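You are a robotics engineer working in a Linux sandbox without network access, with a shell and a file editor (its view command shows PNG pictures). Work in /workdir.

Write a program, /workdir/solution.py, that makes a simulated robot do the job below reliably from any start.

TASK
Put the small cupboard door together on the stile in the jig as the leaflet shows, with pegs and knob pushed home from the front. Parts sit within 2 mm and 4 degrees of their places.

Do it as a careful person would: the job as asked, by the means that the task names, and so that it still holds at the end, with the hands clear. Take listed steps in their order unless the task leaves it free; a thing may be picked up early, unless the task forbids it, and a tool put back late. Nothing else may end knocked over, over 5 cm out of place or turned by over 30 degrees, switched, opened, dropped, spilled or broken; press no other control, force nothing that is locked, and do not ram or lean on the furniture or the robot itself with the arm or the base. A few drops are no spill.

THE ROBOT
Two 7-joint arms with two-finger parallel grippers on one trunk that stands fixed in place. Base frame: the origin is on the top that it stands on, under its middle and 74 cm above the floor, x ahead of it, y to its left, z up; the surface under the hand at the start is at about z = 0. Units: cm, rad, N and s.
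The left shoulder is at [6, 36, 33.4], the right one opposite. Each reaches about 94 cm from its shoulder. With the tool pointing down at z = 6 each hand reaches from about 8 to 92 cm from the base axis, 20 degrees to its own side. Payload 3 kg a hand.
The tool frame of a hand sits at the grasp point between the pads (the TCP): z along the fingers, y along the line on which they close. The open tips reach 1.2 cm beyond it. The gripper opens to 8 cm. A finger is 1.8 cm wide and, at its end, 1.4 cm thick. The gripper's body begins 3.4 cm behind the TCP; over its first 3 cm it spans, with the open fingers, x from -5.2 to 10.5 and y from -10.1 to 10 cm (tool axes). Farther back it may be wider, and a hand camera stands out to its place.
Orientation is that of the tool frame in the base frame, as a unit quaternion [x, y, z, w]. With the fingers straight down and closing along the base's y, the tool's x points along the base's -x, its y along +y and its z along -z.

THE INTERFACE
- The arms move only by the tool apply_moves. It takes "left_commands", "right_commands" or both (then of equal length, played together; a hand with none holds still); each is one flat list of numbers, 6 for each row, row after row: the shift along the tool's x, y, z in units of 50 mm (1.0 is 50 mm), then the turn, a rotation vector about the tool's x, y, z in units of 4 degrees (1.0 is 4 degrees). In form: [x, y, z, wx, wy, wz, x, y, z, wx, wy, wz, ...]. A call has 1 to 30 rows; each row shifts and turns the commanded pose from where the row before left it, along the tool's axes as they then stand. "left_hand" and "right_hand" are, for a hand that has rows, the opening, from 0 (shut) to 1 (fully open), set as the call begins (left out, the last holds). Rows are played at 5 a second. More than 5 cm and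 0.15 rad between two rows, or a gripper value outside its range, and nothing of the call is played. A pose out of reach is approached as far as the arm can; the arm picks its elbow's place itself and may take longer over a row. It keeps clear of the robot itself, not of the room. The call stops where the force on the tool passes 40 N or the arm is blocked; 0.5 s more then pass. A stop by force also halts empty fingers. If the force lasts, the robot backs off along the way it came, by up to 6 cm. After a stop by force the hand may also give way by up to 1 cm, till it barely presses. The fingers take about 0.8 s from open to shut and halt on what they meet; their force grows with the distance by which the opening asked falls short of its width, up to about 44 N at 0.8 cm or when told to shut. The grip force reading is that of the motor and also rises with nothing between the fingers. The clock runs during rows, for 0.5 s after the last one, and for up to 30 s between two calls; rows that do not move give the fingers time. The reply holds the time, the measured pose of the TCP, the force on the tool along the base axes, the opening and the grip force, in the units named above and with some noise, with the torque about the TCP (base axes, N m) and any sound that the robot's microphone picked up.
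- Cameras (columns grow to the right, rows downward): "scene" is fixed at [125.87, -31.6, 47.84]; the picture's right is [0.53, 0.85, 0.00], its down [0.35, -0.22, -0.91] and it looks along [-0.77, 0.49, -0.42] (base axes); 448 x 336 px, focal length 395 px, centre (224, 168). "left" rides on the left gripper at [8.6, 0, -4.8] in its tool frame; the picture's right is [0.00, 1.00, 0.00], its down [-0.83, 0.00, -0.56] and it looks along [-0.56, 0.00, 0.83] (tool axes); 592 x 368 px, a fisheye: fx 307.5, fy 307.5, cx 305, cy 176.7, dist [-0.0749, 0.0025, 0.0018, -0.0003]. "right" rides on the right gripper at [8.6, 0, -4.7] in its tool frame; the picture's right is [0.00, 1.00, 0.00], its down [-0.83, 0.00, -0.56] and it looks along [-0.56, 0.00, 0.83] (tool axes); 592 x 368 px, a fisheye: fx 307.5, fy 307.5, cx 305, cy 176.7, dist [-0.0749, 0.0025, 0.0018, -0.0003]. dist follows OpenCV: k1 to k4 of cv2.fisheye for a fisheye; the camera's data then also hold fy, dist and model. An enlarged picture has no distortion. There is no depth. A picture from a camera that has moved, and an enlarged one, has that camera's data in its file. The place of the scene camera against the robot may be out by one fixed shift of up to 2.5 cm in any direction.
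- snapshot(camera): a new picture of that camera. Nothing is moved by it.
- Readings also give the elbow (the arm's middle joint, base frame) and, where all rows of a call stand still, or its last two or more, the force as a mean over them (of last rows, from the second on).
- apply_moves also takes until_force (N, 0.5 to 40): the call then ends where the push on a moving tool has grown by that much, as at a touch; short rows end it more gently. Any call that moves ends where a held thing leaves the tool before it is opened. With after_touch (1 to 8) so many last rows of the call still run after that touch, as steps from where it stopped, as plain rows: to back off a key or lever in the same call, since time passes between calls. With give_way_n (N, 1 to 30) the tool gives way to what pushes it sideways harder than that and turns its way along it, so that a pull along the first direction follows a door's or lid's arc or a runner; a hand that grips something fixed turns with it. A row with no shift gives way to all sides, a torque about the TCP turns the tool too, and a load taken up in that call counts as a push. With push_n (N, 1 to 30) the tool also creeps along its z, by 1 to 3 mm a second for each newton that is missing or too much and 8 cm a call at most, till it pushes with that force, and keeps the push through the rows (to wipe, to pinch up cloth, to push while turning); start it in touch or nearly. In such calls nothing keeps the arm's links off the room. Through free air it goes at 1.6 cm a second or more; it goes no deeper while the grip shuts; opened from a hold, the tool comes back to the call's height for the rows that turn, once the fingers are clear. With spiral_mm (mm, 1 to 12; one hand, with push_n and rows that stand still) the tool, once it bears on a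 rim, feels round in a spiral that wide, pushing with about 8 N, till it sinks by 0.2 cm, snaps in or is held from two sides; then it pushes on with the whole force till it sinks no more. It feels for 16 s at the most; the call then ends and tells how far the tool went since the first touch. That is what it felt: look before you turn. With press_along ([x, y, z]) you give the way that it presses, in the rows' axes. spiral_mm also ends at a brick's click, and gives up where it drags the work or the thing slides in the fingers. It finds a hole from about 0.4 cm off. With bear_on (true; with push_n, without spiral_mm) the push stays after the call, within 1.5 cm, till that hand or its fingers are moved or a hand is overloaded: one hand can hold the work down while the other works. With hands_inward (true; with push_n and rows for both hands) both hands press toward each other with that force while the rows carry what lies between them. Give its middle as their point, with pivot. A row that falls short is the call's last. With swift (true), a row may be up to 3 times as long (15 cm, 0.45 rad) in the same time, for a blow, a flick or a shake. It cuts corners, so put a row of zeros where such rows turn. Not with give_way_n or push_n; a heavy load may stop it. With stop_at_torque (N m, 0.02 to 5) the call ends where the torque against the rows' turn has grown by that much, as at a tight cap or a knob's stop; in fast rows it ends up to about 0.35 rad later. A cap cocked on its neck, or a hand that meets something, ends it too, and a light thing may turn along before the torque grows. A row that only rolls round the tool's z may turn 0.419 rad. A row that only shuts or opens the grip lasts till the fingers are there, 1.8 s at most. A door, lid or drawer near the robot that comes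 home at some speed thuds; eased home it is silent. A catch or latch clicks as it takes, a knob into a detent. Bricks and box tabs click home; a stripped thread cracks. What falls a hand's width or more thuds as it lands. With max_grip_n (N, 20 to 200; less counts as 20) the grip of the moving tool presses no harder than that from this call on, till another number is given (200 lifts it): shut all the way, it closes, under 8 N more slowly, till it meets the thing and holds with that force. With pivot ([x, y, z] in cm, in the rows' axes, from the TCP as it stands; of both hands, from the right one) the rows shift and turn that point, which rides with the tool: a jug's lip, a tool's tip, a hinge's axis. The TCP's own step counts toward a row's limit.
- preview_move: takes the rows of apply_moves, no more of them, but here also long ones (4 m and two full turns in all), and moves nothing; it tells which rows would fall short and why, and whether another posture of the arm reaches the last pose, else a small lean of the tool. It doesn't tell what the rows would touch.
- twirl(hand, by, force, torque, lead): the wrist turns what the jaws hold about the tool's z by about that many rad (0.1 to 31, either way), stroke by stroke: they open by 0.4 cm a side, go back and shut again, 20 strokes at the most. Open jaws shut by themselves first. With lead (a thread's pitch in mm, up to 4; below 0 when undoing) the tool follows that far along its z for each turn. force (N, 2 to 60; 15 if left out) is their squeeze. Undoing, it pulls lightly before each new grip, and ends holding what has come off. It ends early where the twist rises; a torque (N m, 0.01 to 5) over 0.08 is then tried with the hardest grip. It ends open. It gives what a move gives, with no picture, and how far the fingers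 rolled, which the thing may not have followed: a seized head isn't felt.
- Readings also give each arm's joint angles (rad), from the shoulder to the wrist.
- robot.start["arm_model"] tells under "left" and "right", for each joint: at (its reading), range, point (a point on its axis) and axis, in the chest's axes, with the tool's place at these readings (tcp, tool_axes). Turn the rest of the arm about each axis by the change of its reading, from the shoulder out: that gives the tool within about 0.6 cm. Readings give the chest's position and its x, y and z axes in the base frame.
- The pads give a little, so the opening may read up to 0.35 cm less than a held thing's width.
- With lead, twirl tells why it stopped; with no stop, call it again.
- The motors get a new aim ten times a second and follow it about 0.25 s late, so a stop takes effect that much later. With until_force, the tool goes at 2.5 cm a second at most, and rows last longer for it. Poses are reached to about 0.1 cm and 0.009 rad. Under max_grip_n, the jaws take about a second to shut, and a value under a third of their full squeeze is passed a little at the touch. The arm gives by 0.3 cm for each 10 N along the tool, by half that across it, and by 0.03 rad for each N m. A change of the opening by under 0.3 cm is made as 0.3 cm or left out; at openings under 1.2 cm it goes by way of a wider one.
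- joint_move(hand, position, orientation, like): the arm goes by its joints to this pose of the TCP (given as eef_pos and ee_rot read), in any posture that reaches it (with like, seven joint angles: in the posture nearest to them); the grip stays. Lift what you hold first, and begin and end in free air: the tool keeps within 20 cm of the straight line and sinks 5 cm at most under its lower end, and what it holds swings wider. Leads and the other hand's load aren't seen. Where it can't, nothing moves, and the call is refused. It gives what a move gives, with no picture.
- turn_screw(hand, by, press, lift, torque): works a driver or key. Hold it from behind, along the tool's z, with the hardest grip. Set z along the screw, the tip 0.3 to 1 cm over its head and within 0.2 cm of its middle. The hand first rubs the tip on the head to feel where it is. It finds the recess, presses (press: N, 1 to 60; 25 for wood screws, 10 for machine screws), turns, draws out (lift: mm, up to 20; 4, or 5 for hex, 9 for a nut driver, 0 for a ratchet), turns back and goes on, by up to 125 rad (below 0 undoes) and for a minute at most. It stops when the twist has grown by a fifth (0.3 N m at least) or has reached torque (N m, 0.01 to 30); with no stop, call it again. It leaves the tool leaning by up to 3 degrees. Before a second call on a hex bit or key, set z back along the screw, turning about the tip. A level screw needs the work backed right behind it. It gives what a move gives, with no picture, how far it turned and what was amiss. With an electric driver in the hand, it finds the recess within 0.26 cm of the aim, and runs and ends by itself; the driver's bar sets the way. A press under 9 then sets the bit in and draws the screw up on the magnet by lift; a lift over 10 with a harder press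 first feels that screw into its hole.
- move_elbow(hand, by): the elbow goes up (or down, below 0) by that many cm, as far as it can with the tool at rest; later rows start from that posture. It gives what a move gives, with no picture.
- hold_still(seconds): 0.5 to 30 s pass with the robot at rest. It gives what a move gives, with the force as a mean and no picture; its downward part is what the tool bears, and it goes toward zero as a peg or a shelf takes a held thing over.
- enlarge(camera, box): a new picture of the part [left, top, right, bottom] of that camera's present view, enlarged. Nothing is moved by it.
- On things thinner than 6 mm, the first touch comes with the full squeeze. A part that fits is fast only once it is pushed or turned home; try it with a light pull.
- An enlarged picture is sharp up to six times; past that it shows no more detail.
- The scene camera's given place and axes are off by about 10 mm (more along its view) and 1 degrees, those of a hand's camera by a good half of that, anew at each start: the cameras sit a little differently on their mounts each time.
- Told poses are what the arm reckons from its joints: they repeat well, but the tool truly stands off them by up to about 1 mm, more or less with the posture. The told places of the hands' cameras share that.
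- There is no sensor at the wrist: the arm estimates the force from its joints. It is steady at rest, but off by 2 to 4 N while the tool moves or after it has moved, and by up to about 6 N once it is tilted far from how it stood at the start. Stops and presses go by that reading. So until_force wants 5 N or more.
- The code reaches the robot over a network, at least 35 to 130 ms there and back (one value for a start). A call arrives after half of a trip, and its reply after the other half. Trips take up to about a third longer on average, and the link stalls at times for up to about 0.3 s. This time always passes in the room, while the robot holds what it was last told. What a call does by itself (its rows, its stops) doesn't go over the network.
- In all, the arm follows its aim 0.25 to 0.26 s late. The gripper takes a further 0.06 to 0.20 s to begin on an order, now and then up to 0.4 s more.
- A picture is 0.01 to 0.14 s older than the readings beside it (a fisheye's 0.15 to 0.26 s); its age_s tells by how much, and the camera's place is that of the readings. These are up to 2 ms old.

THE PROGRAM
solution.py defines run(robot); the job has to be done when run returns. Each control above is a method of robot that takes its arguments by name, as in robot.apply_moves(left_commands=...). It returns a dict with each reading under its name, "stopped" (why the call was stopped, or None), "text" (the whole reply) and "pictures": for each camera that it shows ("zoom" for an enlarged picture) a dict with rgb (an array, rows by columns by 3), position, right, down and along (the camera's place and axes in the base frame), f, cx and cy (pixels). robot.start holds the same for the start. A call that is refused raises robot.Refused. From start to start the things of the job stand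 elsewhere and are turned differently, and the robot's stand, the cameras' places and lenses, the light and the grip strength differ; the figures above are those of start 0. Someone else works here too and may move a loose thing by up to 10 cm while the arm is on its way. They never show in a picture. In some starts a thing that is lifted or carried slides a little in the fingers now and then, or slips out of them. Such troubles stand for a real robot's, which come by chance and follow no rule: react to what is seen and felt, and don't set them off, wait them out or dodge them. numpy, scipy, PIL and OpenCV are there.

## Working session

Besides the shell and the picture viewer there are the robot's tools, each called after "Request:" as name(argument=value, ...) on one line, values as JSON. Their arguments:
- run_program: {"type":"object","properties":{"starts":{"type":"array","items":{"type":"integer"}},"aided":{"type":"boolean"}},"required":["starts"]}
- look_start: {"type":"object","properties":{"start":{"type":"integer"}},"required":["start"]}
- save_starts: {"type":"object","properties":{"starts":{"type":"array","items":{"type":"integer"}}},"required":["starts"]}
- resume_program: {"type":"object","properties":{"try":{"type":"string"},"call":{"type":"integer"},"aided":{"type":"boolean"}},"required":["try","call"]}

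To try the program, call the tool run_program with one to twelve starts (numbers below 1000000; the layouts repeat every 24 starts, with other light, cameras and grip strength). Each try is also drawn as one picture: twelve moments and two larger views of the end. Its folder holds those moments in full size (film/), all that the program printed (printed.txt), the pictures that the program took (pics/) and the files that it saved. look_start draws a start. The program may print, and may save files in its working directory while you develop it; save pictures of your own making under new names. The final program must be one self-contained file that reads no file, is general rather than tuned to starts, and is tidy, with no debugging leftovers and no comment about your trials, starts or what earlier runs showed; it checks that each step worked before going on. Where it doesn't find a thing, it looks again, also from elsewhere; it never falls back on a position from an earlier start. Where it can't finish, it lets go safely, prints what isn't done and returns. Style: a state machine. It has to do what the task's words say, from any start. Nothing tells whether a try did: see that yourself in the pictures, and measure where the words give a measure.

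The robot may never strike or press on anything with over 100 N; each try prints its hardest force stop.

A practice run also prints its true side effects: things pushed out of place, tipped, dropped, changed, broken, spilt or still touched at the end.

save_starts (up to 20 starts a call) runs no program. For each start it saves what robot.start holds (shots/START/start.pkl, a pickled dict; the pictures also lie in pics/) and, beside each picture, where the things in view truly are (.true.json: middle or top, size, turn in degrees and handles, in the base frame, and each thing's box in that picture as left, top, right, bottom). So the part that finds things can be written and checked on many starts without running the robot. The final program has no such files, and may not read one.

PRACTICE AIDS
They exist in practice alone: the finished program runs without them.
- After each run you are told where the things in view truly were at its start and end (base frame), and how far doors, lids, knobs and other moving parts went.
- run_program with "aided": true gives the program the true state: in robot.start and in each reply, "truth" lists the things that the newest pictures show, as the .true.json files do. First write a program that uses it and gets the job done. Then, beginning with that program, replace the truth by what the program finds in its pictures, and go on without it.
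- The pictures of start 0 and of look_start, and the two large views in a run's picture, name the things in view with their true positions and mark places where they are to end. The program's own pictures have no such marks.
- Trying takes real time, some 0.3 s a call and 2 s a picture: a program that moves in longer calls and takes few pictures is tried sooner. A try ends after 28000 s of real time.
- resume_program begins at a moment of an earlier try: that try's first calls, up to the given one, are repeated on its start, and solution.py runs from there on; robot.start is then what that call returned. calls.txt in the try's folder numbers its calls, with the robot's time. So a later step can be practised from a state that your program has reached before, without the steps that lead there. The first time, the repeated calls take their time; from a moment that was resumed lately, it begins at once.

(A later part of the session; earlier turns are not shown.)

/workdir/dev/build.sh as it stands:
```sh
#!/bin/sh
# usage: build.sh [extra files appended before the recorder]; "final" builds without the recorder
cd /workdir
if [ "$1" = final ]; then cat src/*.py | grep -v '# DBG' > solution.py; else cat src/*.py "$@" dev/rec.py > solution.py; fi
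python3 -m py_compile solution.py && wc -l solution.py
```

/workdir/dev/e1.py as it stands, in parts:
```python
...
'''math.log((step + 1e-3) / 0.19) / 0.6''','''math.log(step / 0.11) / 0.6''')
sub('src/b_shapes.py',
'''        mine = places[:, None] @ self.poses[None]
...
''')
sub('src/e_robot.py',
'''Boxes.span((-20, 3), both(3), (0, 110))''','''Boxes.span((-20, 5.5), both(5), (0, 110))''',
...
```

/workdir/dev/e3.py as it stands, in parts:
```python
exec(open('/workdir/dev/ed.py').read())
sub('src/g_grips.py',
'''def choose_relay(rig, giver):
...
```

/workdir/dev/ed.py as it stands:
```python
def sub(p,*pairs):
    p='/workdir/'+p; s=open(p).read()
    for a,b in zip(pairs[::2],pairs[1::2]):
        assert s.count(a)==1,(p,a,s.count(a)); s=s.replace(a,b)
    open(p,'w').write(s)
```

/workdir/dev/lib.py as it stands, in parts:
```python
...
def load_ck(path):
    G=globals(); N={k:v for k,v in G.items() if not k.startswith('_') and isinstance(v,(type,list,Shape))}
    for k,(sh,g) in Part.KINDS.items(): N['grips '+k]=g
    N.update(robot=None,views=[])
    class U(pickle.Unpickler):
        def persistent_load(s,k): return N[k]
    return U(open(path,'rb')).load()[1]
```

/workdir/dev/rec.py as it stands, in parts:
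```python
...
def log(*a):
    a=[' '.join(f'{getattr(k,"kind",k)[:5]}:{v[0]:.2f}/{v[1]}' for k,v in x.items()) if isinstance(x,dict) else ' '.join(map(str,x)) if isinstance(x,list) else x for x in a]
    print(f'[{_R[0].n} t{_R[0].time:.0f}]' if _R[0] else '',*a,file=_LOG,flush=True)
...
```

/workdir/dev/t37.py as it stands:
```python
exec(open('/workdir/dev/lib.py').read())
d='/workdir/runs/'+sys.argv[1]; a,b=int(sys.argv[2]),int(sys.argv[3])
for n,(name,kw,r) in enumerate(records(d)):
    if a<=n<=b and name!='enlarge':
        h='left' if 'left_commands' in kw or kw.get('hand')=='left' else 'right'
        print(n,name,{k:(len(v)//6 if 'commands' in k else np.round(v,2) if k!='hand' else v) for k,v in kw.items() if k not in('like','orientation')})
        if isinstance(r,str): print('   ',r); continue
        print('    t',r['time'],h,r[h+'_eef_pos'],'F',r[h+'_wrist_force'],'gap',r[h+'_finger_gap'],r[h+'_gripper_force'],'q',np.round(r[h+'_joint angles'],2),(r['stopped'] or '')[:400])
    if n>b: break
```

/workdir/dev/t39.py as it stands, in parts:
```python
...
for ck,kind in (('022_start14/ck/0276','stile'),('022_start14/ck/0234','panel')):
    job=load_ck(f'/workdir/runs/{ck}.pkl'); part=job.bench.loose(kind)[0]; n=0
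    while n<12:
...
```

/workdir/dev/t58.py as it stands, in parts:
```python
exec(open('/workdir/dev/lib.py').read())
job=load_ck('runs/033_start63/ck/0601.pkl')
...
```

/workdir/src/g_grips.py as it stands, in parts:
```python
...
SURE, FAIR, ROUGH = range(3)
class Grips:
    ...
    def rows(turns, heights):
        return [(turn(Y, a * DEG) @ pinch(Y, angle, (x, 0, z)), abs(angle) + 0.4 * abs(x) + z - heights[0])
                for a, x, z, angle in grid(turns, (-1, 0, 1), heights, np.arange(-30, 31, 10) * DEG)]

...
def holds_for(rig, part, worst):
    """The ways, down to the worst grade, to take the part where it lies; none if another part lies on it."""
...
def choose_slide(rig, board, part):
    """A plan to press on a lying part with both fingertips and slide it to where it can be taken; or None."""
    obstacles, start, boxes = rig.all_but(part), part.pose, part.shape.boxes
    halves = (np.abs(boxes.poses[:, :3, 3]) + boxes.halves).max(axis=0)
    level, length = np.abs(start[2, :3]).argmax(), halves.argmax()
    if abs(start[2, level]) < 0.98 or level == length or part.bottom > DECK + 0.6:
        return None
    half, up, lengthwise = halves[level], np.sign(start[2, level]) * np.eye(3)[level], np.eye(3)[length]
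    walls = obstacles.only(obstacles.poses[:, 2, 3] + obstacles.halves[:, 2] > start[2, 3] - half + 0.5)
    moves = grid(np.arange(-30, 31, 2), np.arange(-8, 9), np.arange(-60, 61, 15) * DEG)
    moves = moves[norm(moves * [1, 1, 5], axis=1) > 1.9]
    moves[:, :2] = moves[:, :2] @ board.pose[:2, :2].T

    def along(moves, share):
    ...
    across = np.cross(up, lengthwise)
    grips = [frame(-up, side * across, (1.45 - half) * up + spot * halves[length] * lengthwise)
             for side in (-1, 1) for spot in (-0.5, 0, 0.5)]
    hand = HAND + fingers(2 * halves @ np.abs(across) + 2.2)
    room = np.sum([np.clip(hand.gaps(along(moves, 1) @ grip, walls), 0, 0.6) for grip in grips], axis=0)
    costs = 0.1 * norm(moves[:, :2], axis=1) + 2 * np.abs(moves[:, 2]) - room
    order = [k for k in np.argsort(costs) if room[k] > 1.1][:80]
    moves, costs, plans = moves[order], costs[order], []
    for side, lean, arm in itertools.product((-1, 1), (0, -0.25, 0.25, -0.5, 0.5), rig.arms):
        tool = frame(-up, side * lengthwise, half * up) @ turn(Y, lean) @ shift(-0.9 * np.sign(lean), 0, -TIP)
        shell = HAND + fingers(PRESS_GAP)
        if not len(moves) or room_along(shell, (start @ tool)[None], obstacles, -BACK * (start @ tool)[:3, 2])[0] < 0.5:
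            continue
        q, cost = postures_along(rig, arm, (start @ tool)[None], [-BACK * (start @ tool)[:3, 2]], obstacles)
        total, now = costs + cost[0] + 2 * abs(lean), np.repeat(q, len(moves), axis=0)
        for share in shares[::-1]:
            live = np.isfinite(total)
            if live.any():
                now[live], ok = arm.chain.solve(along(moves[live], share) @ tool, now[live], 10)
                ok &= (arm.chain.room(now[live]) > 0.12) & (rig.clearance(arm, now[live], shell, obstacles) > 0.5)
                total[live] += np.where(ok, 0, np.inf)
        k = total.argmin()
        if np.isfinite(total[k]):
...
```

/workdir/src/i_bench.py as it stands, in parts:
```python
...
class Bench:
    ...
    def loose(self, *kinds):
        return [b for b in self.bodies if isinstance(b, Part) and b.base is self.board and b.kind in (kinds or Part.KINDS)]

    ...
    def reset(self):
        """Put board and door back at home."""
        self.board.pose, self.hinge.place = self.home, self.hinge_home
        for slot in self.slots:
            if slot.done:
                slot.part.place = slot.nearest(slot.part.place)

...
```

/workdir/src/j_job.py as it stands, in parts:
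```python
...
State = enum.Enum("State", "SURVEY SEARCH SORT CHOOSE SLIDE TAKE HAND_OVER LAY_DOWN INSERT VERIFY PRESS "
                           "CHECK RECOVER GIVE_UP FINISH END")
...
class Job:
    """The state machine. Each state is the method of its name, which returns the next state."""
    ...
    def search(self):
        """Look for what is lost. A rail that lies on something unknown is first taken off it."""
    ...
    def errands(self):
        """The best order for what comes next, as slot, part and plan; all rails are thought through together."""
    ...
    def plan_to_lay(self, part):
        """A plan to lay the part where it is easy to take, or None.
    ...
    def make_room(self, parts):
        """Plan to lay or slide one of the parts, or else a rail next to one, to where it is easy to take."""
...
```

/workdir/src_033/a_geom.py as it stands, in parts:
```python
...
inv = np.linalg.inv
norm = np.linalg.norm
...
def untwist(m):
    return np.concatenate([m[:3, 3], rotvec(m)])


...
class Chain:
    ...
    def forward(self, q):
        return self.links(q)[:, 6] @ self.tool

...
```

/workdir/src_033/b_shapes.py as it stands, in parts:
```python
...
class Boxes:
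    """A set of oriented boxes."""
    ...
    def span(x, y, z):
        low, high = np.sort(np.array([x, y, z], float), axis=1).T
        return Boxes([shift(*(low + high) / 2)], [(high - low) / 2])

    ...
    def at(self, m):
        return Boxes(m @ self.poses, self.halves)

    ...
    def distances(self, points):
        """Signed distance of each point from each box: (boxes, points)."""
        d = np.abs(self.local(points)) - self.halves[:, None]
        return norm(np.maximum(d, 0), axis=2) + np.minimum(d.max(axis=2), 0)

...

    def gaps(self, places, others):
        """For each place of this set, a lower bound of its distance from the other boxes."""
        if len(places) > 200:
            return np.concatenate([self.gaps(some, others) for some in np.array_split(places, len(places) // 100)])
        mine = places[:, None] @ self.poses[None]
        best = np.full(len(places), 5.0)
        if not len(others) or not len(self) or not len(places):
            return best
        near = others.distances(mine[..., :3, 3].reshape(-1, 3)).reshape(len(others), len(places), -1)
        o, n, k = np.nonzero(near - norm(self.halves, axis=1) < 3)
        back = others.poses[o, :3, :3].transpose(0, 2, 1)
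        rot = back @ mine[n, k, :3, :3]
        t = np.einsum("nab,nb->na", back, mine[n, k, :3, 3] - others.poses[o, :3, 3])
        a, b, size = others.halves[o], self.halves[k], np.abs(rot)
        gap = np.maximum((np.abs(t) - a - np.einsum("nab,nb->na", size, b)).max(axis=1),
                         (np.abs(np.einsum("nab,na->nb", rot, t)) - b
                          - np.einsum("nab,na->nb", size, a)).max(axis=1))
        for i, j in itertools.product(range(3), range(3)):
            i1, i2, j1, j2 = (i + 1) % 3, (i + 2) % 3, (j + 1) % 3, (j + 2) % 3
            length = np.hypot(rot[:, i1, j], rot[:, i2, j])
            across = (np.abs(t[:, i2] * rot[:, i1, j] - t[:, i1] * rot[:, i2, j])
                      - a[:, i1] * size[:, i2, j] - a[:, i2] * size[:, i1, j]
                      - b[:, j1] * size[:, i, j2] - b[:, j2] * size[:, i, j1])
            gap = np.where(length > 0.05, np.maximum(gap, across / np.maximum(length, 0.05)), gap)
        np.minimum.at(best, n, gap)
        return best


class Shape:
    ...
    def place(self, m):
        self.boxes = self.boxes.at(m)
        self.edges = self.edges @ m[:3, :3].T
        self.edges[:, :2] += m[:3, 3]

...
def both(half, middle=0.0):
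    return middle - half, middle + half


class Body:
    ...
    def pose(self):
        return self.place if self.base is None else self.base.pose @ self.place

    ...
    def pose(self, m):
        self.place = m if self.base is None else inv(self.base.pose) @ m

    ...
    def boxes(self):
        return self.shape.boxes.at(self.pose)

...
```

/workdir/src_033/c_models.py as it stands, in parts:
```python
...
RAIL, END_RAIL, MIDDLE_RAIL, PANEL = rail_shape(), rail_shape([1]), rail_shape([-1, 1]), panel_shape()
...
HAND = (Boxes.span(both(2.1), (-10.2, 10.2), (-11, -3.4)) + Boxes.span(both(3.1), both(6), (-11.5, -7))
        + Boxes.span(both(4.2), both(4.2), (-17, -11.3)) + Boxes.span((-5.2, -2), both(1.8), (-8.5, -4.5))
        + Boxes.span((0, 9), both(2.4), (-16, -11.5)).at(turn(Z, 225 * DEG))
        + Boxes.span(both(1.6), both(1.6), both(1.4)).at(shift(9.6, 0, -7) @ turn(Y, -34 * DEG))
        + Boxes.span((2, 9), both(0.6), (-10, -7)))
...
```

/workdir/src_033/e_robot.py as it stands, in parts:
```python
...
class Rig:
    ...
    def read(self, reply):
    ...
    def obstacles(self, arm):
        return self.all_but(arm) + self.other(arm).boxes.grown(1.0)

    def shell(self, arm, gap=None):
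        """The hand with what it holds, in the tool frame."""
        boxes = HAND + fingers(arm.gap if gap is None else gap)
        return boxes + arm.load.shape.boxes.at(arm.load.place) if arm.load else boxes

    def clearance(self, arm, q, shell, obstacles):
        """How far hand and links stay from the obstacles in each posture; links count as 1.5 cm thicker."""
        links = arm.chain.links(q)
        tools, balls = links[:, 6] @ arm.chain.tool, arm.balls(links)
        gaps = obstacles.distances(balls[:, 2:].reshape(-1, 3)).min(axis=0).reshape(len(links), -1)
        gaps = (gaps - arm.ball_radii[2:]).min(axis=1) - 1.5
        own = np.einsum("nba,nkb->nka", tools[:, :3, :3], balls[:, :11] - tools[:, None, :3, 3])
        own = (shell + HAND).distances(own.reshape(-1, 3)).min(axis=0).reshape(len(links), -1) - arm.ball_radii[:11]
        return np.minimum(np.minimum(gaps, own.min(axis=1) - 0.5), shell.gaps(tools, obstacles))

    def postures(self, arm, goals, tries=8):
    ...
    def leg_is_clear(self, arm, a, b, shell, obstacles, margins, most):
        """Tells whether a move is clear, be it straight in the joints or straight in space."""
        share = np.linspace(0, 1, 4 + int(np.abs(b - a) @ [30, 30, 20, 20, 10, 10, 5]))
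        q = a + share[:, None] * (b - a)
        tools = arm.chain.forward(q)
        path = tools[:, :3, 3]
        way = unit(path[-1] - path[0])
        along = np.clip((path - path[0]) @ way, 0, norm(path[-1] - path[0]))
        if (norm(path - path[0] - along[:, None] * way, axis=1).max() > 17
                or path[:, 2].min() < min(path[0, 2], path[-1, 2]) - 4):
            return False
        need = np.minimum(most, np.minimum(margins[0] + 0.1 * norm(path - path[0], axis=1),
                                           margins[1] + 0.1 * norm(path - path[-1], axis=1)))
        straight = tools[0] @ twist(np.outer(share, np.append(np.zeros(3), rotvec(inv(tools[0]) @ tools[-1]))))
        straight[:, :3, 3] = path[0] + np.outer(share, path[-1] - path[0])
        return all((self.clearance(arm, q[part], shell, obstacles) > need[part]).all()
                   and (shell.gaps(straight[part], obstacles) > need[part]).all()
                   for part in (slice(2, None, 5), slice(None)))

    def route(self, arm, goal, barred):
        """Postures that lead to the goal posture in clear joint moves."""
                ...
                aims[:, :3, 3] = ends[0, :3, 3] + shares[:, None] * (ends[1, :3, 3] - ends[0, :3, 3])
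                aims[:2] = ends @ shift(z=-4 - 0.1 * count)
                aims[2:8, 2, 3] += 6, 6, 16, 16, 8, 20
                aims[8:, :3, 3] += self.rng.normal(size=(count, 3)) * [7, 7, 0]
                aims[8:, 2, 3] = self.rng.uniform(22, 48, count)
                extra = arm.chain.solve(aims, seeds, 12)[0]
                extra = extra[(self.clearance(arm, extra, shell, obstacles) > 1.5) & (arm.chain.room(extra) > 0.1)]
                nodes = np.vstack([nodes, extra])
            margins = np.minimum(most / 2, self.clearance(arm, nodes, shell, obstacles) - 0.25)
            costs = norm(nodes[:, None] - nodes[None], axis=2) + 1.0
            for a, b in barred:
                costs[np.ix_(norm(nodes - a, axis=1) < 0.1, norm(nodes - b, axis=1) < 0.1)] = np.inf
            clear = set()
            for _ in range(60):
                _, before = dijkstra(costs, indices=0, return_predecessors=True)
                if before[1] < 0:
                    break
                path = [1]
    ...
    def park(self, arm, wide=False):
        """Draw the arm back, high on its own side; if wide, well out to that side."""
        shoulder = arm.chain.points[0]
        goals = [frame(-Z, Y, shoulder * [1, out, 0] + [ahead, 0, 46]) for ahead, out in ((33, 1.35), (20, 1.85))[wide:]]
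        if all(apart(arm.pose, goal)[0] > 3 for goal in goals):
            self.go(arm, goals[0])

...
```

View /workdir/dev/m.png

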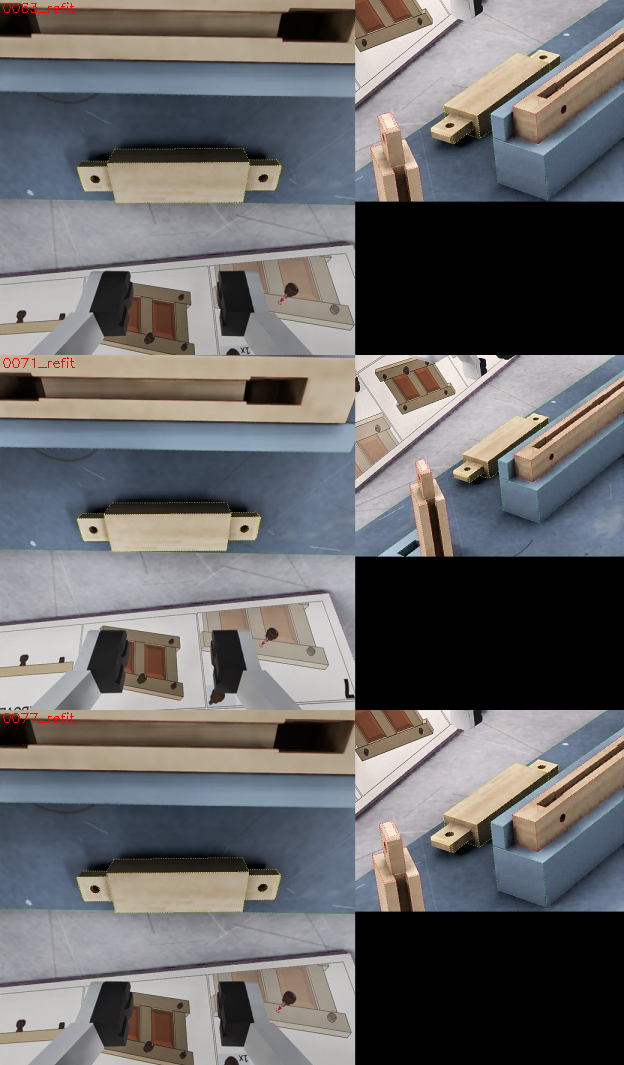

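```bash
cd /workdir; cat > dev/t59.py <<'EOF'
import pickle,glob,re,numpy as np,sys
from scipy.spatial.transform import Rotation as Ro
np.set_printoptions(precision=2,suppress=True)
for d in sorted(glob.glob('/workdir/runs/0[23]*_start*')):
    try: L=open(d+'/log.txt').read()
    except: continue
    ns=[int(m) for m in re.findall(r'\[(\d+) t\d+\] slid ',L)]
    if not ns: continue
    f=open(d+'/rec.pkl','rb'); R=[]
    while len(R)<max(ns)+3:
        try: n,kw,r=pickle.load(f)
        except EOFError: break
        if not isinstance(r,str): r.pop('pictures',None)
        R.append((n,kw,r))
    if R[0][2]['time']>1: continue
    ps=[int(m) for m in re.findall(r'\[(\d+) t\d+\] pressing ',L)]
    for p,n in zip(ps,ns):
        h='left' if 'left_commands' in R[n][1] else 'right'
        a,b=R[p][2],R[n][2]; rows=np.vstack([np.reshape(R[k][1][h+'_commands'],(-1,6)) for k in range(p+1,n+1)])
        M=Ro.from_quat(a[h+'_ee_rot']).as_matrix()
        P0=np.array(a[h+'_eef_pos']); mv=np.linalg.norm(np.array(b[h+'_eef_pos'])-P0)
        rm=None
        if a.get('truth'):
            def near(T,P): 
                c=[np.array(t['centre']) for t in T if 'rail' in t['name'] or 'knob stile' in t['name'] or 'panel' in t['name']]
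                return min(c,key=lambda c:np.linalg.norm(c-P))
            c0=near(a['truth'],P0); c1=near(b['truth'],(c0+np.array(b[h+'_eef_pos']))/2); rm=round(np.linalg.norm(c1-c0),1)
        print(d[-11:],n,h,'lean',np.round(M[2,0],2),'dir',rows[:,:3].sum(0)*5,'turn',round(rows[:,5].sum()*4),'hand',round(mv,1),'rail',rm,'Fz',a[h+'_wrist_force'][2],'z',P0[2],(b['stopped'] or '')[30:75])
EOF
python3 dev/t59.py
```

```text
031_start17 94 right lean 0.25 dir [  4.3  -17.77   1.07] turn 0 hand 18.2 rail 17.2 Fz 5.8 z 3.36 
031_start20 70 left lean -0.0 dir [-1.4   9.82  0.06] turn 15 hand 9.9 rail 6.9 Fz 6.4 z 4.62 
031_start20 84 left lean -0.0 dir [-6.31 11.32  0.05] turn 15 hand 13.0 rail 10.2 Fz 4.2 z 4.64 
031_start21 60 left lean -0.0 dir [ -1.32 -16.14   0.05] turn 0 hand 16.1 rail 16.1 Fz 5.0 z 4.31 
/031_start3 67 left lean 0.0 dir [-0.39 12.05  0.07] turn 0 hand 12.0 rail 11.5 Fz 7.5 z 4.67 
/031_start4 112 right lean -0.01 dir [  5.58 -15.51   0.21] turn -1 hand 16.3 rail 16.3 Fz 5.2 z 4.62 
/031_start7 67 right lean -0.25 dir [ 3.35  5.31 -0.82] turn 0 hand 6.1 rail 6.0 Fz 6.5 z 4.74 
/032_start3 99 left lean 0.0 dir [ 1.54 11.76  0.16] turn 30 hand 1.9 rail 1.1 Fz 5.2 z 4.69 the force on the tool passed its limit at 40 
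/032_start3 113 left lean -0.0 dir [-0.75 14.06  0.01] turn 0 hand 14.2 rail 13.8 Fz 5.3 z 4.69 
/032_start4 112 right lean -0.01 dir [  5.66 -15.39  -0.04] turn 0 hand 16.5 rail 15.5 Fz 4.5 z 4.56 
032_start53 64 left lean 0.25 dir [ -4.93 -13.88  -1.15] turn -44 hand 15.1 rail 15.6 Fz 3.1 z 4.65 
032_start54 66 left lean 0.0 dir [-1.21  2.68  0.05] turn 45 hand 2.9 rail 2.5 Fz 5.5 z 4.63 
033_start56 69 left lean 0.25 dir [4.37 9.37 1.13] turn -15 hand 10.4 rail 10.0 Fz 3.1 z 4.75 
033_start57 65 left lean -0.01 dir [  0.43 -16.     0.05] turn -15 hand 16.0 rail 15.9 Fz 6.2 z 4.63 
033_start59 128 right lean -0.01 dir [ 2.64 -9.87  0.02] turn 14 hand 1.0 rail 0.4 Fz 3.0 z 4.62  the force on the tool passed its limit at 40
033_start59 142 right lean -0.0 dir [  4.02 -11.5    0.06] turn 0 hand 0.4 rail 0.2 Fz 1.7 z 4.61  the force on the tool passed its limit at 40
033_start59 156 right lean -0.0 dir [ 2.39 -7.88  0.05] turn 15 hand 1.3 rail 1.2 Fz 2.7 z 4.59  the force on the tool changed by as much as 
033_start62 70 left lean -0.0 dir [ 2.37 -9.67  0.17] turn 0 hand 9.7 rail 9.6 Fz 3.0 z 4.62 
033_start63 69 left lean 0.01 dir [-0.25  4.37  0.02] turn 45 hand 4.4 rail 0.4 Fz 5.8 z 4.65 
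033_start63 83 left lean 0.01 dir [ 0.39  3.49 -0.01] turn 45 hand 3.6 rail 0.4 Fz 4.7 z 4.65 
033_start63 97 left lean 0.01 dir [ 0.31  4.33 -0.  ] turn 45 hand 4.5 rail 1.3 Fz 5.1 z 4.67 
033_start70 68 left lean -0.0 dir [-0.61 12.05  0.03] turn 0 hand 7.7 rail 6.7 Fz 8.0 z 4.65  the force on the tool passed its limit at 40
033_start70 82 left lean -0.01 dir [0.01 2.01 0.02] turn 0 hand 2.0 rail 1.8 Fz 4.9 z 4.64 
034_start63 69 left lean 0.01 dir [-0.24  4.34  0.02] turn 45 hand 1.1 rail 0.1 Fz 4.5 z 4.66 the force on the tool changed by as much as w
034_start63 83 left lean 0.01 dir [-0.23  4.31 -0.01] turn 45 hand 4.4 rail 0.9 Fz 4.7 z 4.65 
034_start63 97 left lean 0.01 dir [0.62 3.46 0.01] turn 45 hand 0.7 rail 0.0 Fz 4.0 z 4.67 the force on the tool changed by as much as w
034_start63 111 left lean 0.01 dir [ 0.67  3.41 -0.  ] turn 45 hand 1.9 rail 0.1 Fz 3.8 z 4.66  the force on the tool changed by as much as 
034_start63 125 left lean 0.01 dir [0.71 3.43 0.04] turn 45 hand 3.6 rail 0.6 Fz 3.3 z 4.66 
034_start63 139 left lean 0.01 dir [-2.65  4.24 -0.02] turn 15 hand 5.0 rail 2.3 Fz 4.4 z 4.65 
034_start75 67 left lean 0.0 dir [-0.36 11.97  0.07] turn 0 hand 0.4 rail 0.1 Fz 5.5 z 4.58 the force on the tool changed by as much as w
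034_start75 81 left lean -0.0 dir [ 1.64 11.82  0.06] turn 30 hand 1.4 rail 0.1 Fz 3.9 z 4.59 the force on the tool passed its limit at 40 
034_start75 140 left lean 0.0 dir [-1.24 13.98  0.09] turn 0 hand 0.1 rail 0.0 Fz 4.3 z 4.61 the force on the tool passed its limit at 40 
034_start75 154 left lean 0.0 dir [-1.24 14.    0.1 ] turn 0 hand 2.2 rail 0.8 Fz 3.6 z 4.61 the force on the tool changed by as much as w
034_start75 168 left lean 0.0 dir [-1.25 13.99  0.06] turn 0 hand 0.6 rail 0.0 Fz 6.2 z 4.59 the force on the tool passed its limit at 40 
034_start75 182 left lean 0.0 dir [-1.24 14.01  0.08] turn 0 hand 1.7 rail 0.5 Fz 5.3 z 4.59 the force on the tool changed by as much as w
034_start76 88 right lean -0.01 dir [  5.78 -15.37  -0.2 ] turn 0 hand 16.6 rail 14.2 Fz 6.5 z 4.64 
034_start77 66 left lean 0.24 dir [ -4.79 -13.89  -1.22] turn -44 hand 15.0 rail 15.8 Fz 3.0 z 4.73 
034_start78 68 left lean 0.0 dir [ 1.21 -2.53  0.03] turn 45 hand 1.1 rail 0.5 Fz 5.5 z 4.65 the force on the tool changed by as much as w
034_start78 82 left lean 0.0 dir [ 0.64 -1.73  0.03] turn 45 hand 1.8 rail 0.1 Fz 6.3 z 4.65 
034_start78 138 right lean -0.0 dir [-2.01  4.42 -0.  ] turn 30 hand 2.1 rail 0.7 Fz 3.6 z 4.6  the force on the tool changed by as much as 
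034_start79 69 right lean -0.25 dir [ 3.34  5.3  -0.83] turn 0 hand 6.3 rail 6.0 Fz 4.3 z 4.78 
034_start80 69 left lean 0.25 dir [4.3  9.27 1.12] turn -15 hand 10.3 rail 9.9 Fz 3.1 z 4.79 
034_start81 70 left lean 0.0 dir [ -3.54 -17.94   0.09] turn 0 hand 18.2 rail 11.2 Fz 3.3 z 4.61 
034_start81 118 left lean 0.0 dir [ 0.48 -5.89 -0.05] turn -15 hand 3.0 rail 1.6 Fz 4.5 z 4.6 the force on the tool changed by as much as w
034_start81 132 left lean 0.01 dir [ 0.68 -3.97  0.09] turn -15 hand 3.9 rail 2.8 Fz 2.7 z 4.61 
034_start81 146 left lean 0.0 dir [ 0.34 -2.02  0.02] turn 0 hand 1.9 rail 0.7 Fz 4.1 z 4.62 
```

```bash
cd /workdir; cat > /tmp/e4.py <<'EOF'
exec(open('dev/ed.py').read())
sub('src/b_shapes.py',
'''    def gaps(self, places, others):
        """For each place of this set, a lower bound of its distance from the other boxes."""
        if len(places) > 200:
            return np.concatenate([self.gaps(some, others) for some in np.array_split(places, len(places) // 100)])
        mine = places[:, None] @ self.poses[None]
        best = np.full(len(places), 5.0)
''','''    def gaps(self, places, others):
        """For each place of this set, a lower bound of its distance from the nearest of the other boxes."""
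        batches = np.array_split(places, 1 + len(places) // 150)
        return np.concatenate([self.gap_table(some, others).min(axis=1, initial=5.0) for some in batches])

    def gap_table(self, places, others):
        """A lower bound, up to 5, of the distance of this set at each place from each of the other boxes."""
        mine = places[:, None] @ self.poses[None]
        best = np.full((len(places), len(others)), 5.0)
''',
'''np.minimum.at(best, n, gap)''','''np.minimum.at(best, (n, o), gap)''')
sub('src/e_robot.py',
'''    def clearance(self, arm, q, shell, obstacles):
        """How far hand and links stay from the obstacles in each posture; links count as 1.5 cm thicker."""
        links = arm.chain.links(q)
        tools, balls = links[:, 6] @ arm.chain.tool, arm.balls(links)
        gaps = obstacles.distances(balls[:, 2:].reshape(-1, 3)).min(axis=0).reshape(len(links), -1)
        gaps = (gaps - arm.ball_radii[2:]).min(axis=1) - 1.5
        own = np.einsum("nba,nkb->nka", tools[:, :3, :3], balls[:, :11] - tools[:, None, :3, 3])
        own = (shell + HAND).distances(own.reshape(-1, 3)).min(axis=0).reshape(len(links), -1) - arm.ball_radii[:11]
        return np.minimum(np.minimum(gaps, own.min(axis=1) - 0.5), shell.gaps(tools, obstacles))
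''','''    def clearances(self, arm, q, shell, obstacles):
        """How far hand and links stay from each obstacle, and lastly from each other, in each posture.

        The links count as 1.5 cm thicker.
        """
        links = arm.chain.links(q)
        tools, balls = links[:, 6] @ arm.chain.tool, arm.balls(links)
        gaps = obstacles.distances(balls[:, 2:].reshape(-1, 3)).reshape(len(obstacles), len(links), -1)
        gaps = np.minimum((gaps - arm.ball_radii[2:]).min(axis=2).T - 1.5, shell.gap_table(tools, obstacles))
        own = np.einsum("nba,nkb->nka", tools[:, :3, :3], balls[:, :11] - tools[:, None, :3, 3])
        own = (shell + HAND).distances(own.reshape(-1, 3)).min(axis=0).reshape(len(links), -1) - arm.ball_radii[:11]
        return np.column_stack([gaps, own.min(axis=1) - 0.5])

    def clearance(self, arm, q, shell, obstacles):
        return self.clearances(arm, q, shell, obstacles).min(axis=1)
''',
'''        """Tells whether a move is clear, be it straight in the joints or straight in space."""
''','''        """Tells whether a move is clear, be it straight in the joints or straight in space.

        The room that it needs grows from the margins at its ends up to the most.
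        """
''',
'''        need = np.minimum(most, np.minimum(margins[0] + 0.1 * norm(path - path[0], axis=1),
                                           margins[1] + 0.1 * norm(path - path[-1], axis=1)))
''','''        away = norm(path - path[[0, -1], None], axis=2)[..., None]
        need = np.maximum(margins[:, None] + 0.1 * away, np.minimum(margins[:, None] + 0.4 * (away - 4), 0))
        need = np.minimum(need.min(axis=0), most)
''',
'''        return all((self.clearance(arm, q[part], shell, obstacles) > need[part]).all()
                   and (shell.gaps(straight[part], obstacles) > need[part]).all()
''','''        return all((self.clearances(arm, q[part], shell, obstacles) > need[part]).all()
                   and (shell.gap_table(straight[part], obstacles) > need[part, :-1]).all()
''',
'''            margins = np.minimum(most / 2, self.clearance(arm, nodes, shell, obstacles) - 0.25)
''','''            margins = self.clearances(arm, nodes, shell, obstacles) - 0.25
            margins = np.minimum(margins, np.clip(margins.min(axis=1, keepdims=True), 0.1, most / 2))
''')
sub('src/g_grips.py',
'''    """A plan to press on a lying part with both fingertips and slide it to where it can be taken; or None."""
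''','''    """A plan to press on a lying part with both fingertips and slide it to where it can be taken; or None.

    The hand leans, for the pads' edges hold better than the fingers' flat ends.
    """
''',
'''(0, -0.25, 0.25, -0.5, 0.5), rig.arms''','''(-0.25, 0.25, -0.12, 0.12, -0.5, 0.5), rig.arms''',
'''costs + cost[0] + 2 * abs(lean), np''','''costs + cost[0] + 4 * abs(abs(lean) - 0.25), np''')
EOF
python3 /tmp/e4.py; dev/build.sh; ls runs/034_start75/ck | head -5; cat > dev/t60.py <<'EOF'
exec(open('/workdir/dev/lib.py').read())
job=load_ck('runs/034_start77/ck/0136.pkl'); rig,bench=job.rig,job.bench
bench.reset(); arm=rig.left
rig.unseen = Boxes.span((-45, 38), both(24), (0, 16)).at(bench.board.pose)
rig.travel=lambda arm,q: print(arm.chain.forward(rig.route(arm,q,[]))[:,:3,3])
for k in range(5):
    t=time.time(); rig.park(arm); print(time.time()-t)
for ck in ['034_start75/ck/0055','034_start63/ck/0057']:
    job=load_ck(f'runs/{ck}.pkl'); job.bench.reset(); e=job.errands()
    print(job.make_room([p for _,p,pl in e if pl is None])); p=job.plan
    print(p.arm.name,p.cost,(job.part.pose@p.tool)[:3,:3].T[[0,2]],untwist(job.part.place),untwist(inv(job.bench.board.pose)@p.target))
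EOF
ls runs/034_start63/ck | head -4;  OMP_NUM_THREADS=1 python3 dev/t60.py
```

```text
2857 solution.py
0030.pkl
0055.pkl
0071.pkl
0085.pkl
0094.pkl
0032.pkl
0057.pkl
0073.pkl
0087.pkl
[[ 46.035 -16.74   31.955]
 [ 39.007  48.585  46.   ]]
0.21071529388427734
[[ 44.417 -13.543  35.345]
 [ 39.007  48.585  46.   ]]
0.2397785186767578
[[ 49.02  -17.228  26.919]
 [ 39.007  48.585  46.   ]]
0.14835667610168457
[[46.765 -7.496 38.839]
 [39.007 48.585 46.   ]]
0.15945029258728027
[[ 46.38  -19.442  25.285]
 [ 39.007  48.585  46.   ]]
0.2144174575805664
State.SLIDE
left -0.9634424602501822 [[ 0.666  0.703  0.248]
 [ 0.17   0.181 -0.969]] [-5.606 13.82   2.423 -1.196 -1.23   1.229] [-17.606  13.82    2.431  -1.196  -1.23    1.229]
State.SLIDE
right -0.7183968147512663 [[ 0.987  0.107  0.117]
 [ 0.116  0.012 -0.993]] [-18.902   0.58    2.42   -1.454  -0.7     0.698] [-16.902  -4.42    2.418  -1.569  -0.088   0.086]
```

```bash
cd /workdir; cat > dev/stop.py <<'EOF'


_choose = Job.choose
def _short_choose(self):
    state = _choose(self)
    if state is State.TAKE and self.slot and all(p for _, _, p in self.errands()):
        log("@@@ all rails can be taken")
        return State.END
    return state
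Job.choose = _short_choose
EOF
dev/build.sh dev/stop.py; grep -c refused runs/034_start75/log.txt runs/034_start63/log.txt runs/034_start78/log.txt; cp runs/034_start75/ck/0055.pkl dev/resume.pkl; sed -n 55,57p runs/034_start75/calls.txt | cut -c1-150
```

```text
2867 solution.py
runs/034_start75/log.txt:0
runs/034_start63/log.txt:0
runs/034_start78/log.txt:0
55 124.6 s enlarge
56 129.5 s enlarge
57 146.3 s apply_moves
```

Request:
resume_program(try="034_start75", call=55, aided=true)

```text
start 75: the program ran to its end; ended at 270 s after 83 calls; force stops 1, the hardest at 40 N; side effects: none; picture: runs/035_start75/film.png
truly, at the start (base frame, cm): knob stile middle [54.8, 15.2, 3.0], turned 135.0 degrees; end rail middle [41.2, -6.3, 2.4], turned -133.0 degrees; middle rail middle [64.3, -13.6, 8.3], turned 11.0 degrees; end rail middle [70.0, -12.0, 2.4], turned -35.0 degrees; cherry door panel middle [26.5, 22.3, 6.5], turned 135.0 degrees; cherry door panel middle [21.2, 17.0, 6.5], turned 135.0 degrees; walnut peg middle [41.8, 28.4, 3.2], turned 135.0 degrees; walnut peg middle [38.6, 31.6, 3.2], turned 135.0 degrees; walnut peg middle [35.5, 34.8, 3.2], turned 135.0 degrees; walnut peg middle [32.3, 37.9, 3.2], turned 135.0 degrees; walnut door knob middle [32.7, 28.5, 3.2], turned 135.0 degrees; hinge stile middle [43.5, 3.9, 6.0], turned 135.0 degrees; door board middle [47.0, 7.4, 3.6], turned 135.0 degrees; cupboard door leaflet middle [24.3, -20.5, 13.3], turned 145.0 degrees
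truly, at the end (base frame, cm): knob stile middle [54.8, 15.2, 3.0], turned 135.0 degrees; end rail middle [50.1, -15.1, 2.4], turned -141.0 degrees; middle rail middle [64.3, -13.6, 8.3], turned 11.0 degrees; end rail middle [70.0, -12.0, 2.4], turned -35.0 degrees; cherry door panel middle [26.5, 22.3, 6.5], turned 135.0 degrees; cherry door panel middle [21.2, 17.0, 6.5], turned 135.0 degrees; walnut peg middle [41.8, 28.4, 3.2], turned 135.0 degrees; walnut peg middle [38.7, 31.6, 3.2], turned 135.0 degrees; walnut peg middle [35.5, 34.8, 3.2], turned 135.0 degrees; walnut peg middle [32.3, 37.9, 3.2], turned 135.0 degrees; walnut door knob middle [32.7, 28.5, 3.2], turned 135.0 degrees; hinge stile middle [43.5, 3.9, 6.0], turned 135.0 degrees; cupboard door leaflet middle [24.3, -20.5, 13.3], turned 145.0 degrees; door board middle [47.0, 7.4, 3.6], turned 135.0 degrees
real 212 cpu 59
```

```bash
cd /workdir; cut -c1-200 runs/035_start75/log.txt; python3 dev/t37.py 035_start75 1 85 | grep -A1 "until_force': np.int64(16)\|until_force': 16" | cut -c1-300
```

```text
[56 t0] track 0.91 0.91 [ 0.  0. -0.]
[56 t0] --- SLIDE
[56 t0] ===== slide left [-5.606 13.82   2.423 -1.196 -1.23   1.229] [-17.606  13.82    2.431  -1.196  -1.23    1.229]
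[63 t145]   align 0.97 0.87>0.87 [-0.     0.037  0.053] 
[63 t145] seek rail 0.89 [ 0.002  0.004  0.011  0.001 -0.     0.   ]
[66 t150] aim? left [ 0.057  0.028 -0.233 -0.001  0.002 -0.   ]
[66 t150] pressing [-1.3  1.   4.8]
[67 t152]    [apply_moves stopped] stopped in row 7 (left hand): the force on the tool passed its limit at 40 N (the rea
[67 t152] slid [-1.3  1.1  1.1]
[71 t154]   align 0.97 0.93>0.93 [-0.062  0.063  0.013] 
[71 t154] seek rail 0.51 0.86 [-0.961  1.124 -0.027  0.002 -0.001  0.007]
[72 t154] track 0.87 0.91 [-0.006 -0.001  0.   ]
[72 t154] --- SLIDE
[72 t154] ===== slide left [-6.573 13.707  2.44  -1.197 -1.236  1.234] [-20.573  14.707   2.449  -1.197  -1.236   1.234]
[77 t169]   align 0.97 0.86>0.86 [0.012 0.049 0.073] 
[77 t169] seek rail 0.89 [ 0.009 -0.022 -0.01  -0.003 -0.001  0.001]
[80 t174] aim? left [ 0.036  0.048 -0.238 -0.003  0.001 -0.   ]
[80 t174] pressing [-0.7  1.9  4.4]
[81 t180] slid [ 0.   0.5 -1.4]
[85 t183]   align 0.9 0.93>0.93 [-0.037  0.025  0.036] 
[85 t183] seek rail 0.2 0.25 0.28 0.27 [-3.362 -1.233  0.131 -0.037 -0.046 -0.103]
[86 t183] track 0.85 0.91 [-0.003 -0.     0.   ]
[86 t183] --- SEARCH
[112 t223] find rail 0.9
[112 t223] found rail [-9.655 13.599  2.42   1.243 -1.161 -1.152]
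[113 t223] track 0.91 0.91 [-0.005 -0.001  0.   ]
[113 t223] --- SORT
[117 t230] seek rail 0.95 [ 0.031 -0.011 -0.013  0.007 -0.004  0.005]
[117 t230] groove -1 0.57 0.55 20
[121 t236] seek rail 0.95 [-0.014 -0.014 -0.043 -0.017  0.008 -0.006]
[121 t236] groove 1 0.01 0.59 20
[121 t236] lead 2.0
[122 t236] track 0.9 0.91 [-0.006 -0.003  0.   ]
[122 t236] --- SLIDE
[122 t236] ===== slide left [-9.685 13.605  2.365 -1.17  -1.265  1.256] [-19.685  14.605   2.372  -1.289  -1.071   1.062]
[129 t257]   align 0.97 0.85>0.85 [-0.009  0.06   0.066] 
[129 t257] seek rail 0.91 [-0.013  0.02   0.061  0.006 -0.003  0.   ]
[132 t262] aim? left [ 0.038  0.056 -0.227 -0.     0.     0.   ]
[132 t262] pressing [0.9 0.5 5. ]
[133 t266] slid [-3.1  1.   6. ]
[137 t269]   align 0.91 0.88>0.88 [-0.089  0.044 -0.051] 
[137 t269] seek rail 0.17 0.91 [-0.513  1.657  0.012 -0.005 -0.003  0.076]
[138 t269] track 0.87 0.91 [ 0. -0.  0.]
[138 t269] @@@ all rails can be taken
12 apply_moves {'until_force': np.int64(16), 'left_commands': 24}
    t 152.0 left [42.12, -8.99, 4.68] F [-1.3, 1.1, 1.1] gap 3.56 0.1 q [ 0.92  0.58  0.    2.04 -0.44  0.61 -1.03] stopped in row 7 (left hand): the force on the tool passed its limit at 40 N (the readings are from after the stop); the commanded pose is now the measured one
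--
26 apply_moves {'until_force': np.int64(16), 'left_commands': 28}
    t 180.3 left [50.51, -18.44, 4.4] F [0.0, 0.5, -1.4] gap 3.58 0.0 q [ 0.88  0.9   0.06  1.46 -0.39  0.87 -1.13] 
--
78 apply_moves {'until_force': np.int64(16), 'left_commands': 20}
    t 266.3 left [49.57, -17.49, 4.58] F [-3.1, 1.0, 6.0] gap 3.6 0.9 q [ 0.88  0.83  0.05  1.59 -0.42  0.76 -1.31] 
```

```bash
cd /workdir; cat > dev/t61.py <<'EOF'
exec(open('/workdir/dev/lib.py').read())
import re,os
# first checkpoint after sorting, one for each layout
cks={}
for d in sorted(glob.glob('runs/03[1-4]_start*')):
    L=open(d+'/log.txt').read(); m=re.search(r'\[(\d+) t\d+\] lead',L)
    if m and os.path.exists(f'{d}/ck/{int(m[1]):04d}.pkl'): cks[int(d.split('start')[1])%24]=f'{d}/ck/{int(m[1]):04d}.pkl'
pickle.dump(cks,open('dev/cks.pkl','wb'))
for s in sorted(cks)[int(sys.argv[1])::2]:
    job=load_ck(cks[s]); rig,bench=job.rig,job.bench; bench.reset()
    if any(r.shape is RAIL for r in bench.loose('rail')): print(s,'unsorted'); continue
    e=job.errands(); Lf=inv(bench.board.pose)@bench.leaflet.pose
    out=f'{s} {cks[s][5:16]} leaflet {Lf[0,3]:.0f} {Lf[1,3]:.1f} {math.degrees(math.atan2(Lf[1,0],Lf[0,0])):.0f}'
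    for slot,p,pl in e:
        if pl is None:
            lay=job.plan_to_lay(p); a=p.place[:3,2]
            out+=f'\n     rail {p.place[:3,3].round(1)} yaw {(math.degrees(math.atan2(a[1],a[0]))+90)%180-90:.0f} up {a[2]:.1f} lay {lay and (lay.hold.sure,round(lay.hold.cost,1),lay.hold.width)} holds {len(holds_for(rig,p,FAIR))}'
    print(out,flush=True)
EOF
export OMP_NUM_THREADS=1; (python3 dev/t61.py 0 > /tmp/a.txt 2>&1 & python3 dev/t61.py 1 > /tmp/b.txt 2>&1; wait); cat /tmp/a.txt /tmp/b.txt
```

```text
0 033_start72 leaflet -1 21.9 -8
     rail [-29.7 -16.9   2.4] yaw -43 up 0.0 lay (False, np.float64(4.2), 3.2) holds 91
2 034_start74 leaflet 6 21.2 -3
4 034_start76 leaflet 8 23.6 8
     rail [-5.7 12.4  2.5] yaw 10 up -0.0 lay None holds 0
6 034_start78 leaflet -14 17.2 -1
     rail [-16.4   0.7   2.4] yaw -44 up -0.0 lay (False, np.float64(3.7), 2.0) holds 24
8 034_start80 leaflet 3 20.2 1
     rail [-9.4 12.9  2.4] yaw -28 up -0.0 lay None holds 0
10 034_start82 leaflet 5 24.9 -2
12 033_start60 leaflet -8 29.3 -8
14 033_start62 leaflet -1 29.5 -2
     rail [ 2.5 16.2  2.4] yaw 14 up -0.0 lay (False, np.float64(2.5), 3.2) holds 124
16 033_start64 leaflet -8 28.8 0
19 033_start67 leaflet -2 23.4 -4
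21 031_start21 leaflet -8 29.8 10
     rail [-17.7  19.7   1.6] yaw 2 up 0.0 lay None holds 70
     rail [-30.3  -7.    2.4] yaw -84 up 0.0 lay (True, np.float64(0.4), 3.2) holds 79
23 033_start71 leaflet -5 25.8 -5
1 034_start73 leaflet -3 26.4 -5
3 034_start75 leaflet -2 26.4 10
     rail [-5.6 13.8  2.4] yaw 2 up -0.0 lay (False, np.float64(3.6), 3.2) holds 34
     rail [-30.   -2.5   2.4] yaw -80 up -0.0 lay (True, np.float64(1.2), 3.2) holds 38
5 034_start77 leaflet -10 24.7 -6
     rail [-2.8 12.5  2.5] yaw -37 up 0.0 lay (False, np.float64(3.8), 3.2) holds 22
7 034_start79 leaflet -2 20.3 -1
     rail [-29.7  -3.4   2.4] yaw -85 up 0.0 lay (False, np.float64(3.7), 2.0) holds 16
9 034_start81 leaflet -7 26.1 2
     rail [-4.2 12.9  2.4] yaw -2 up -0.0 lay (False, np.float64(3.7), 3.2) holds 34
11 033_start59 leaflet 4 23.9 -6
     rail [-2.1 11.1  2.4] yaw 10 up -0.0 lay None holds 0
13 034_start85 leaflet -11 27.5 -12
15 034_start63 leaflet -7 29.6 12
     rail [-18.9   0.6   2.4] yaw -39 up 0.0 lay (False, np.float64(3.9), 3.2) holds 20
17 031_start17 leaflet 5 24.1 -1
     rail [-14.9  22.9   5.1] yaw 88 up 0.6 lay (False, np.float64(3.5), 3.2) holds 153
     rail [-6.2 19.6  1. ] yaw 5 up 0.0 lay None holds 0
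20 031_start20 leaflet 10 19.7 2
     rail [ -4.8 -15.    2.4] yaw 15 up -0.0 lay (False, np.float64(3.7), 2.0) holds 32
     rail [-5.8 10.6  2.4] yaw 14 up -0.0 lay None holds 0
22 033_start70 leaflet 2 23.6 9
     rail [ -2.7 -15.5   2.4] yaw 3 up 0.0 lay (False, np.float64(4.0), 3.2) holds 30
```

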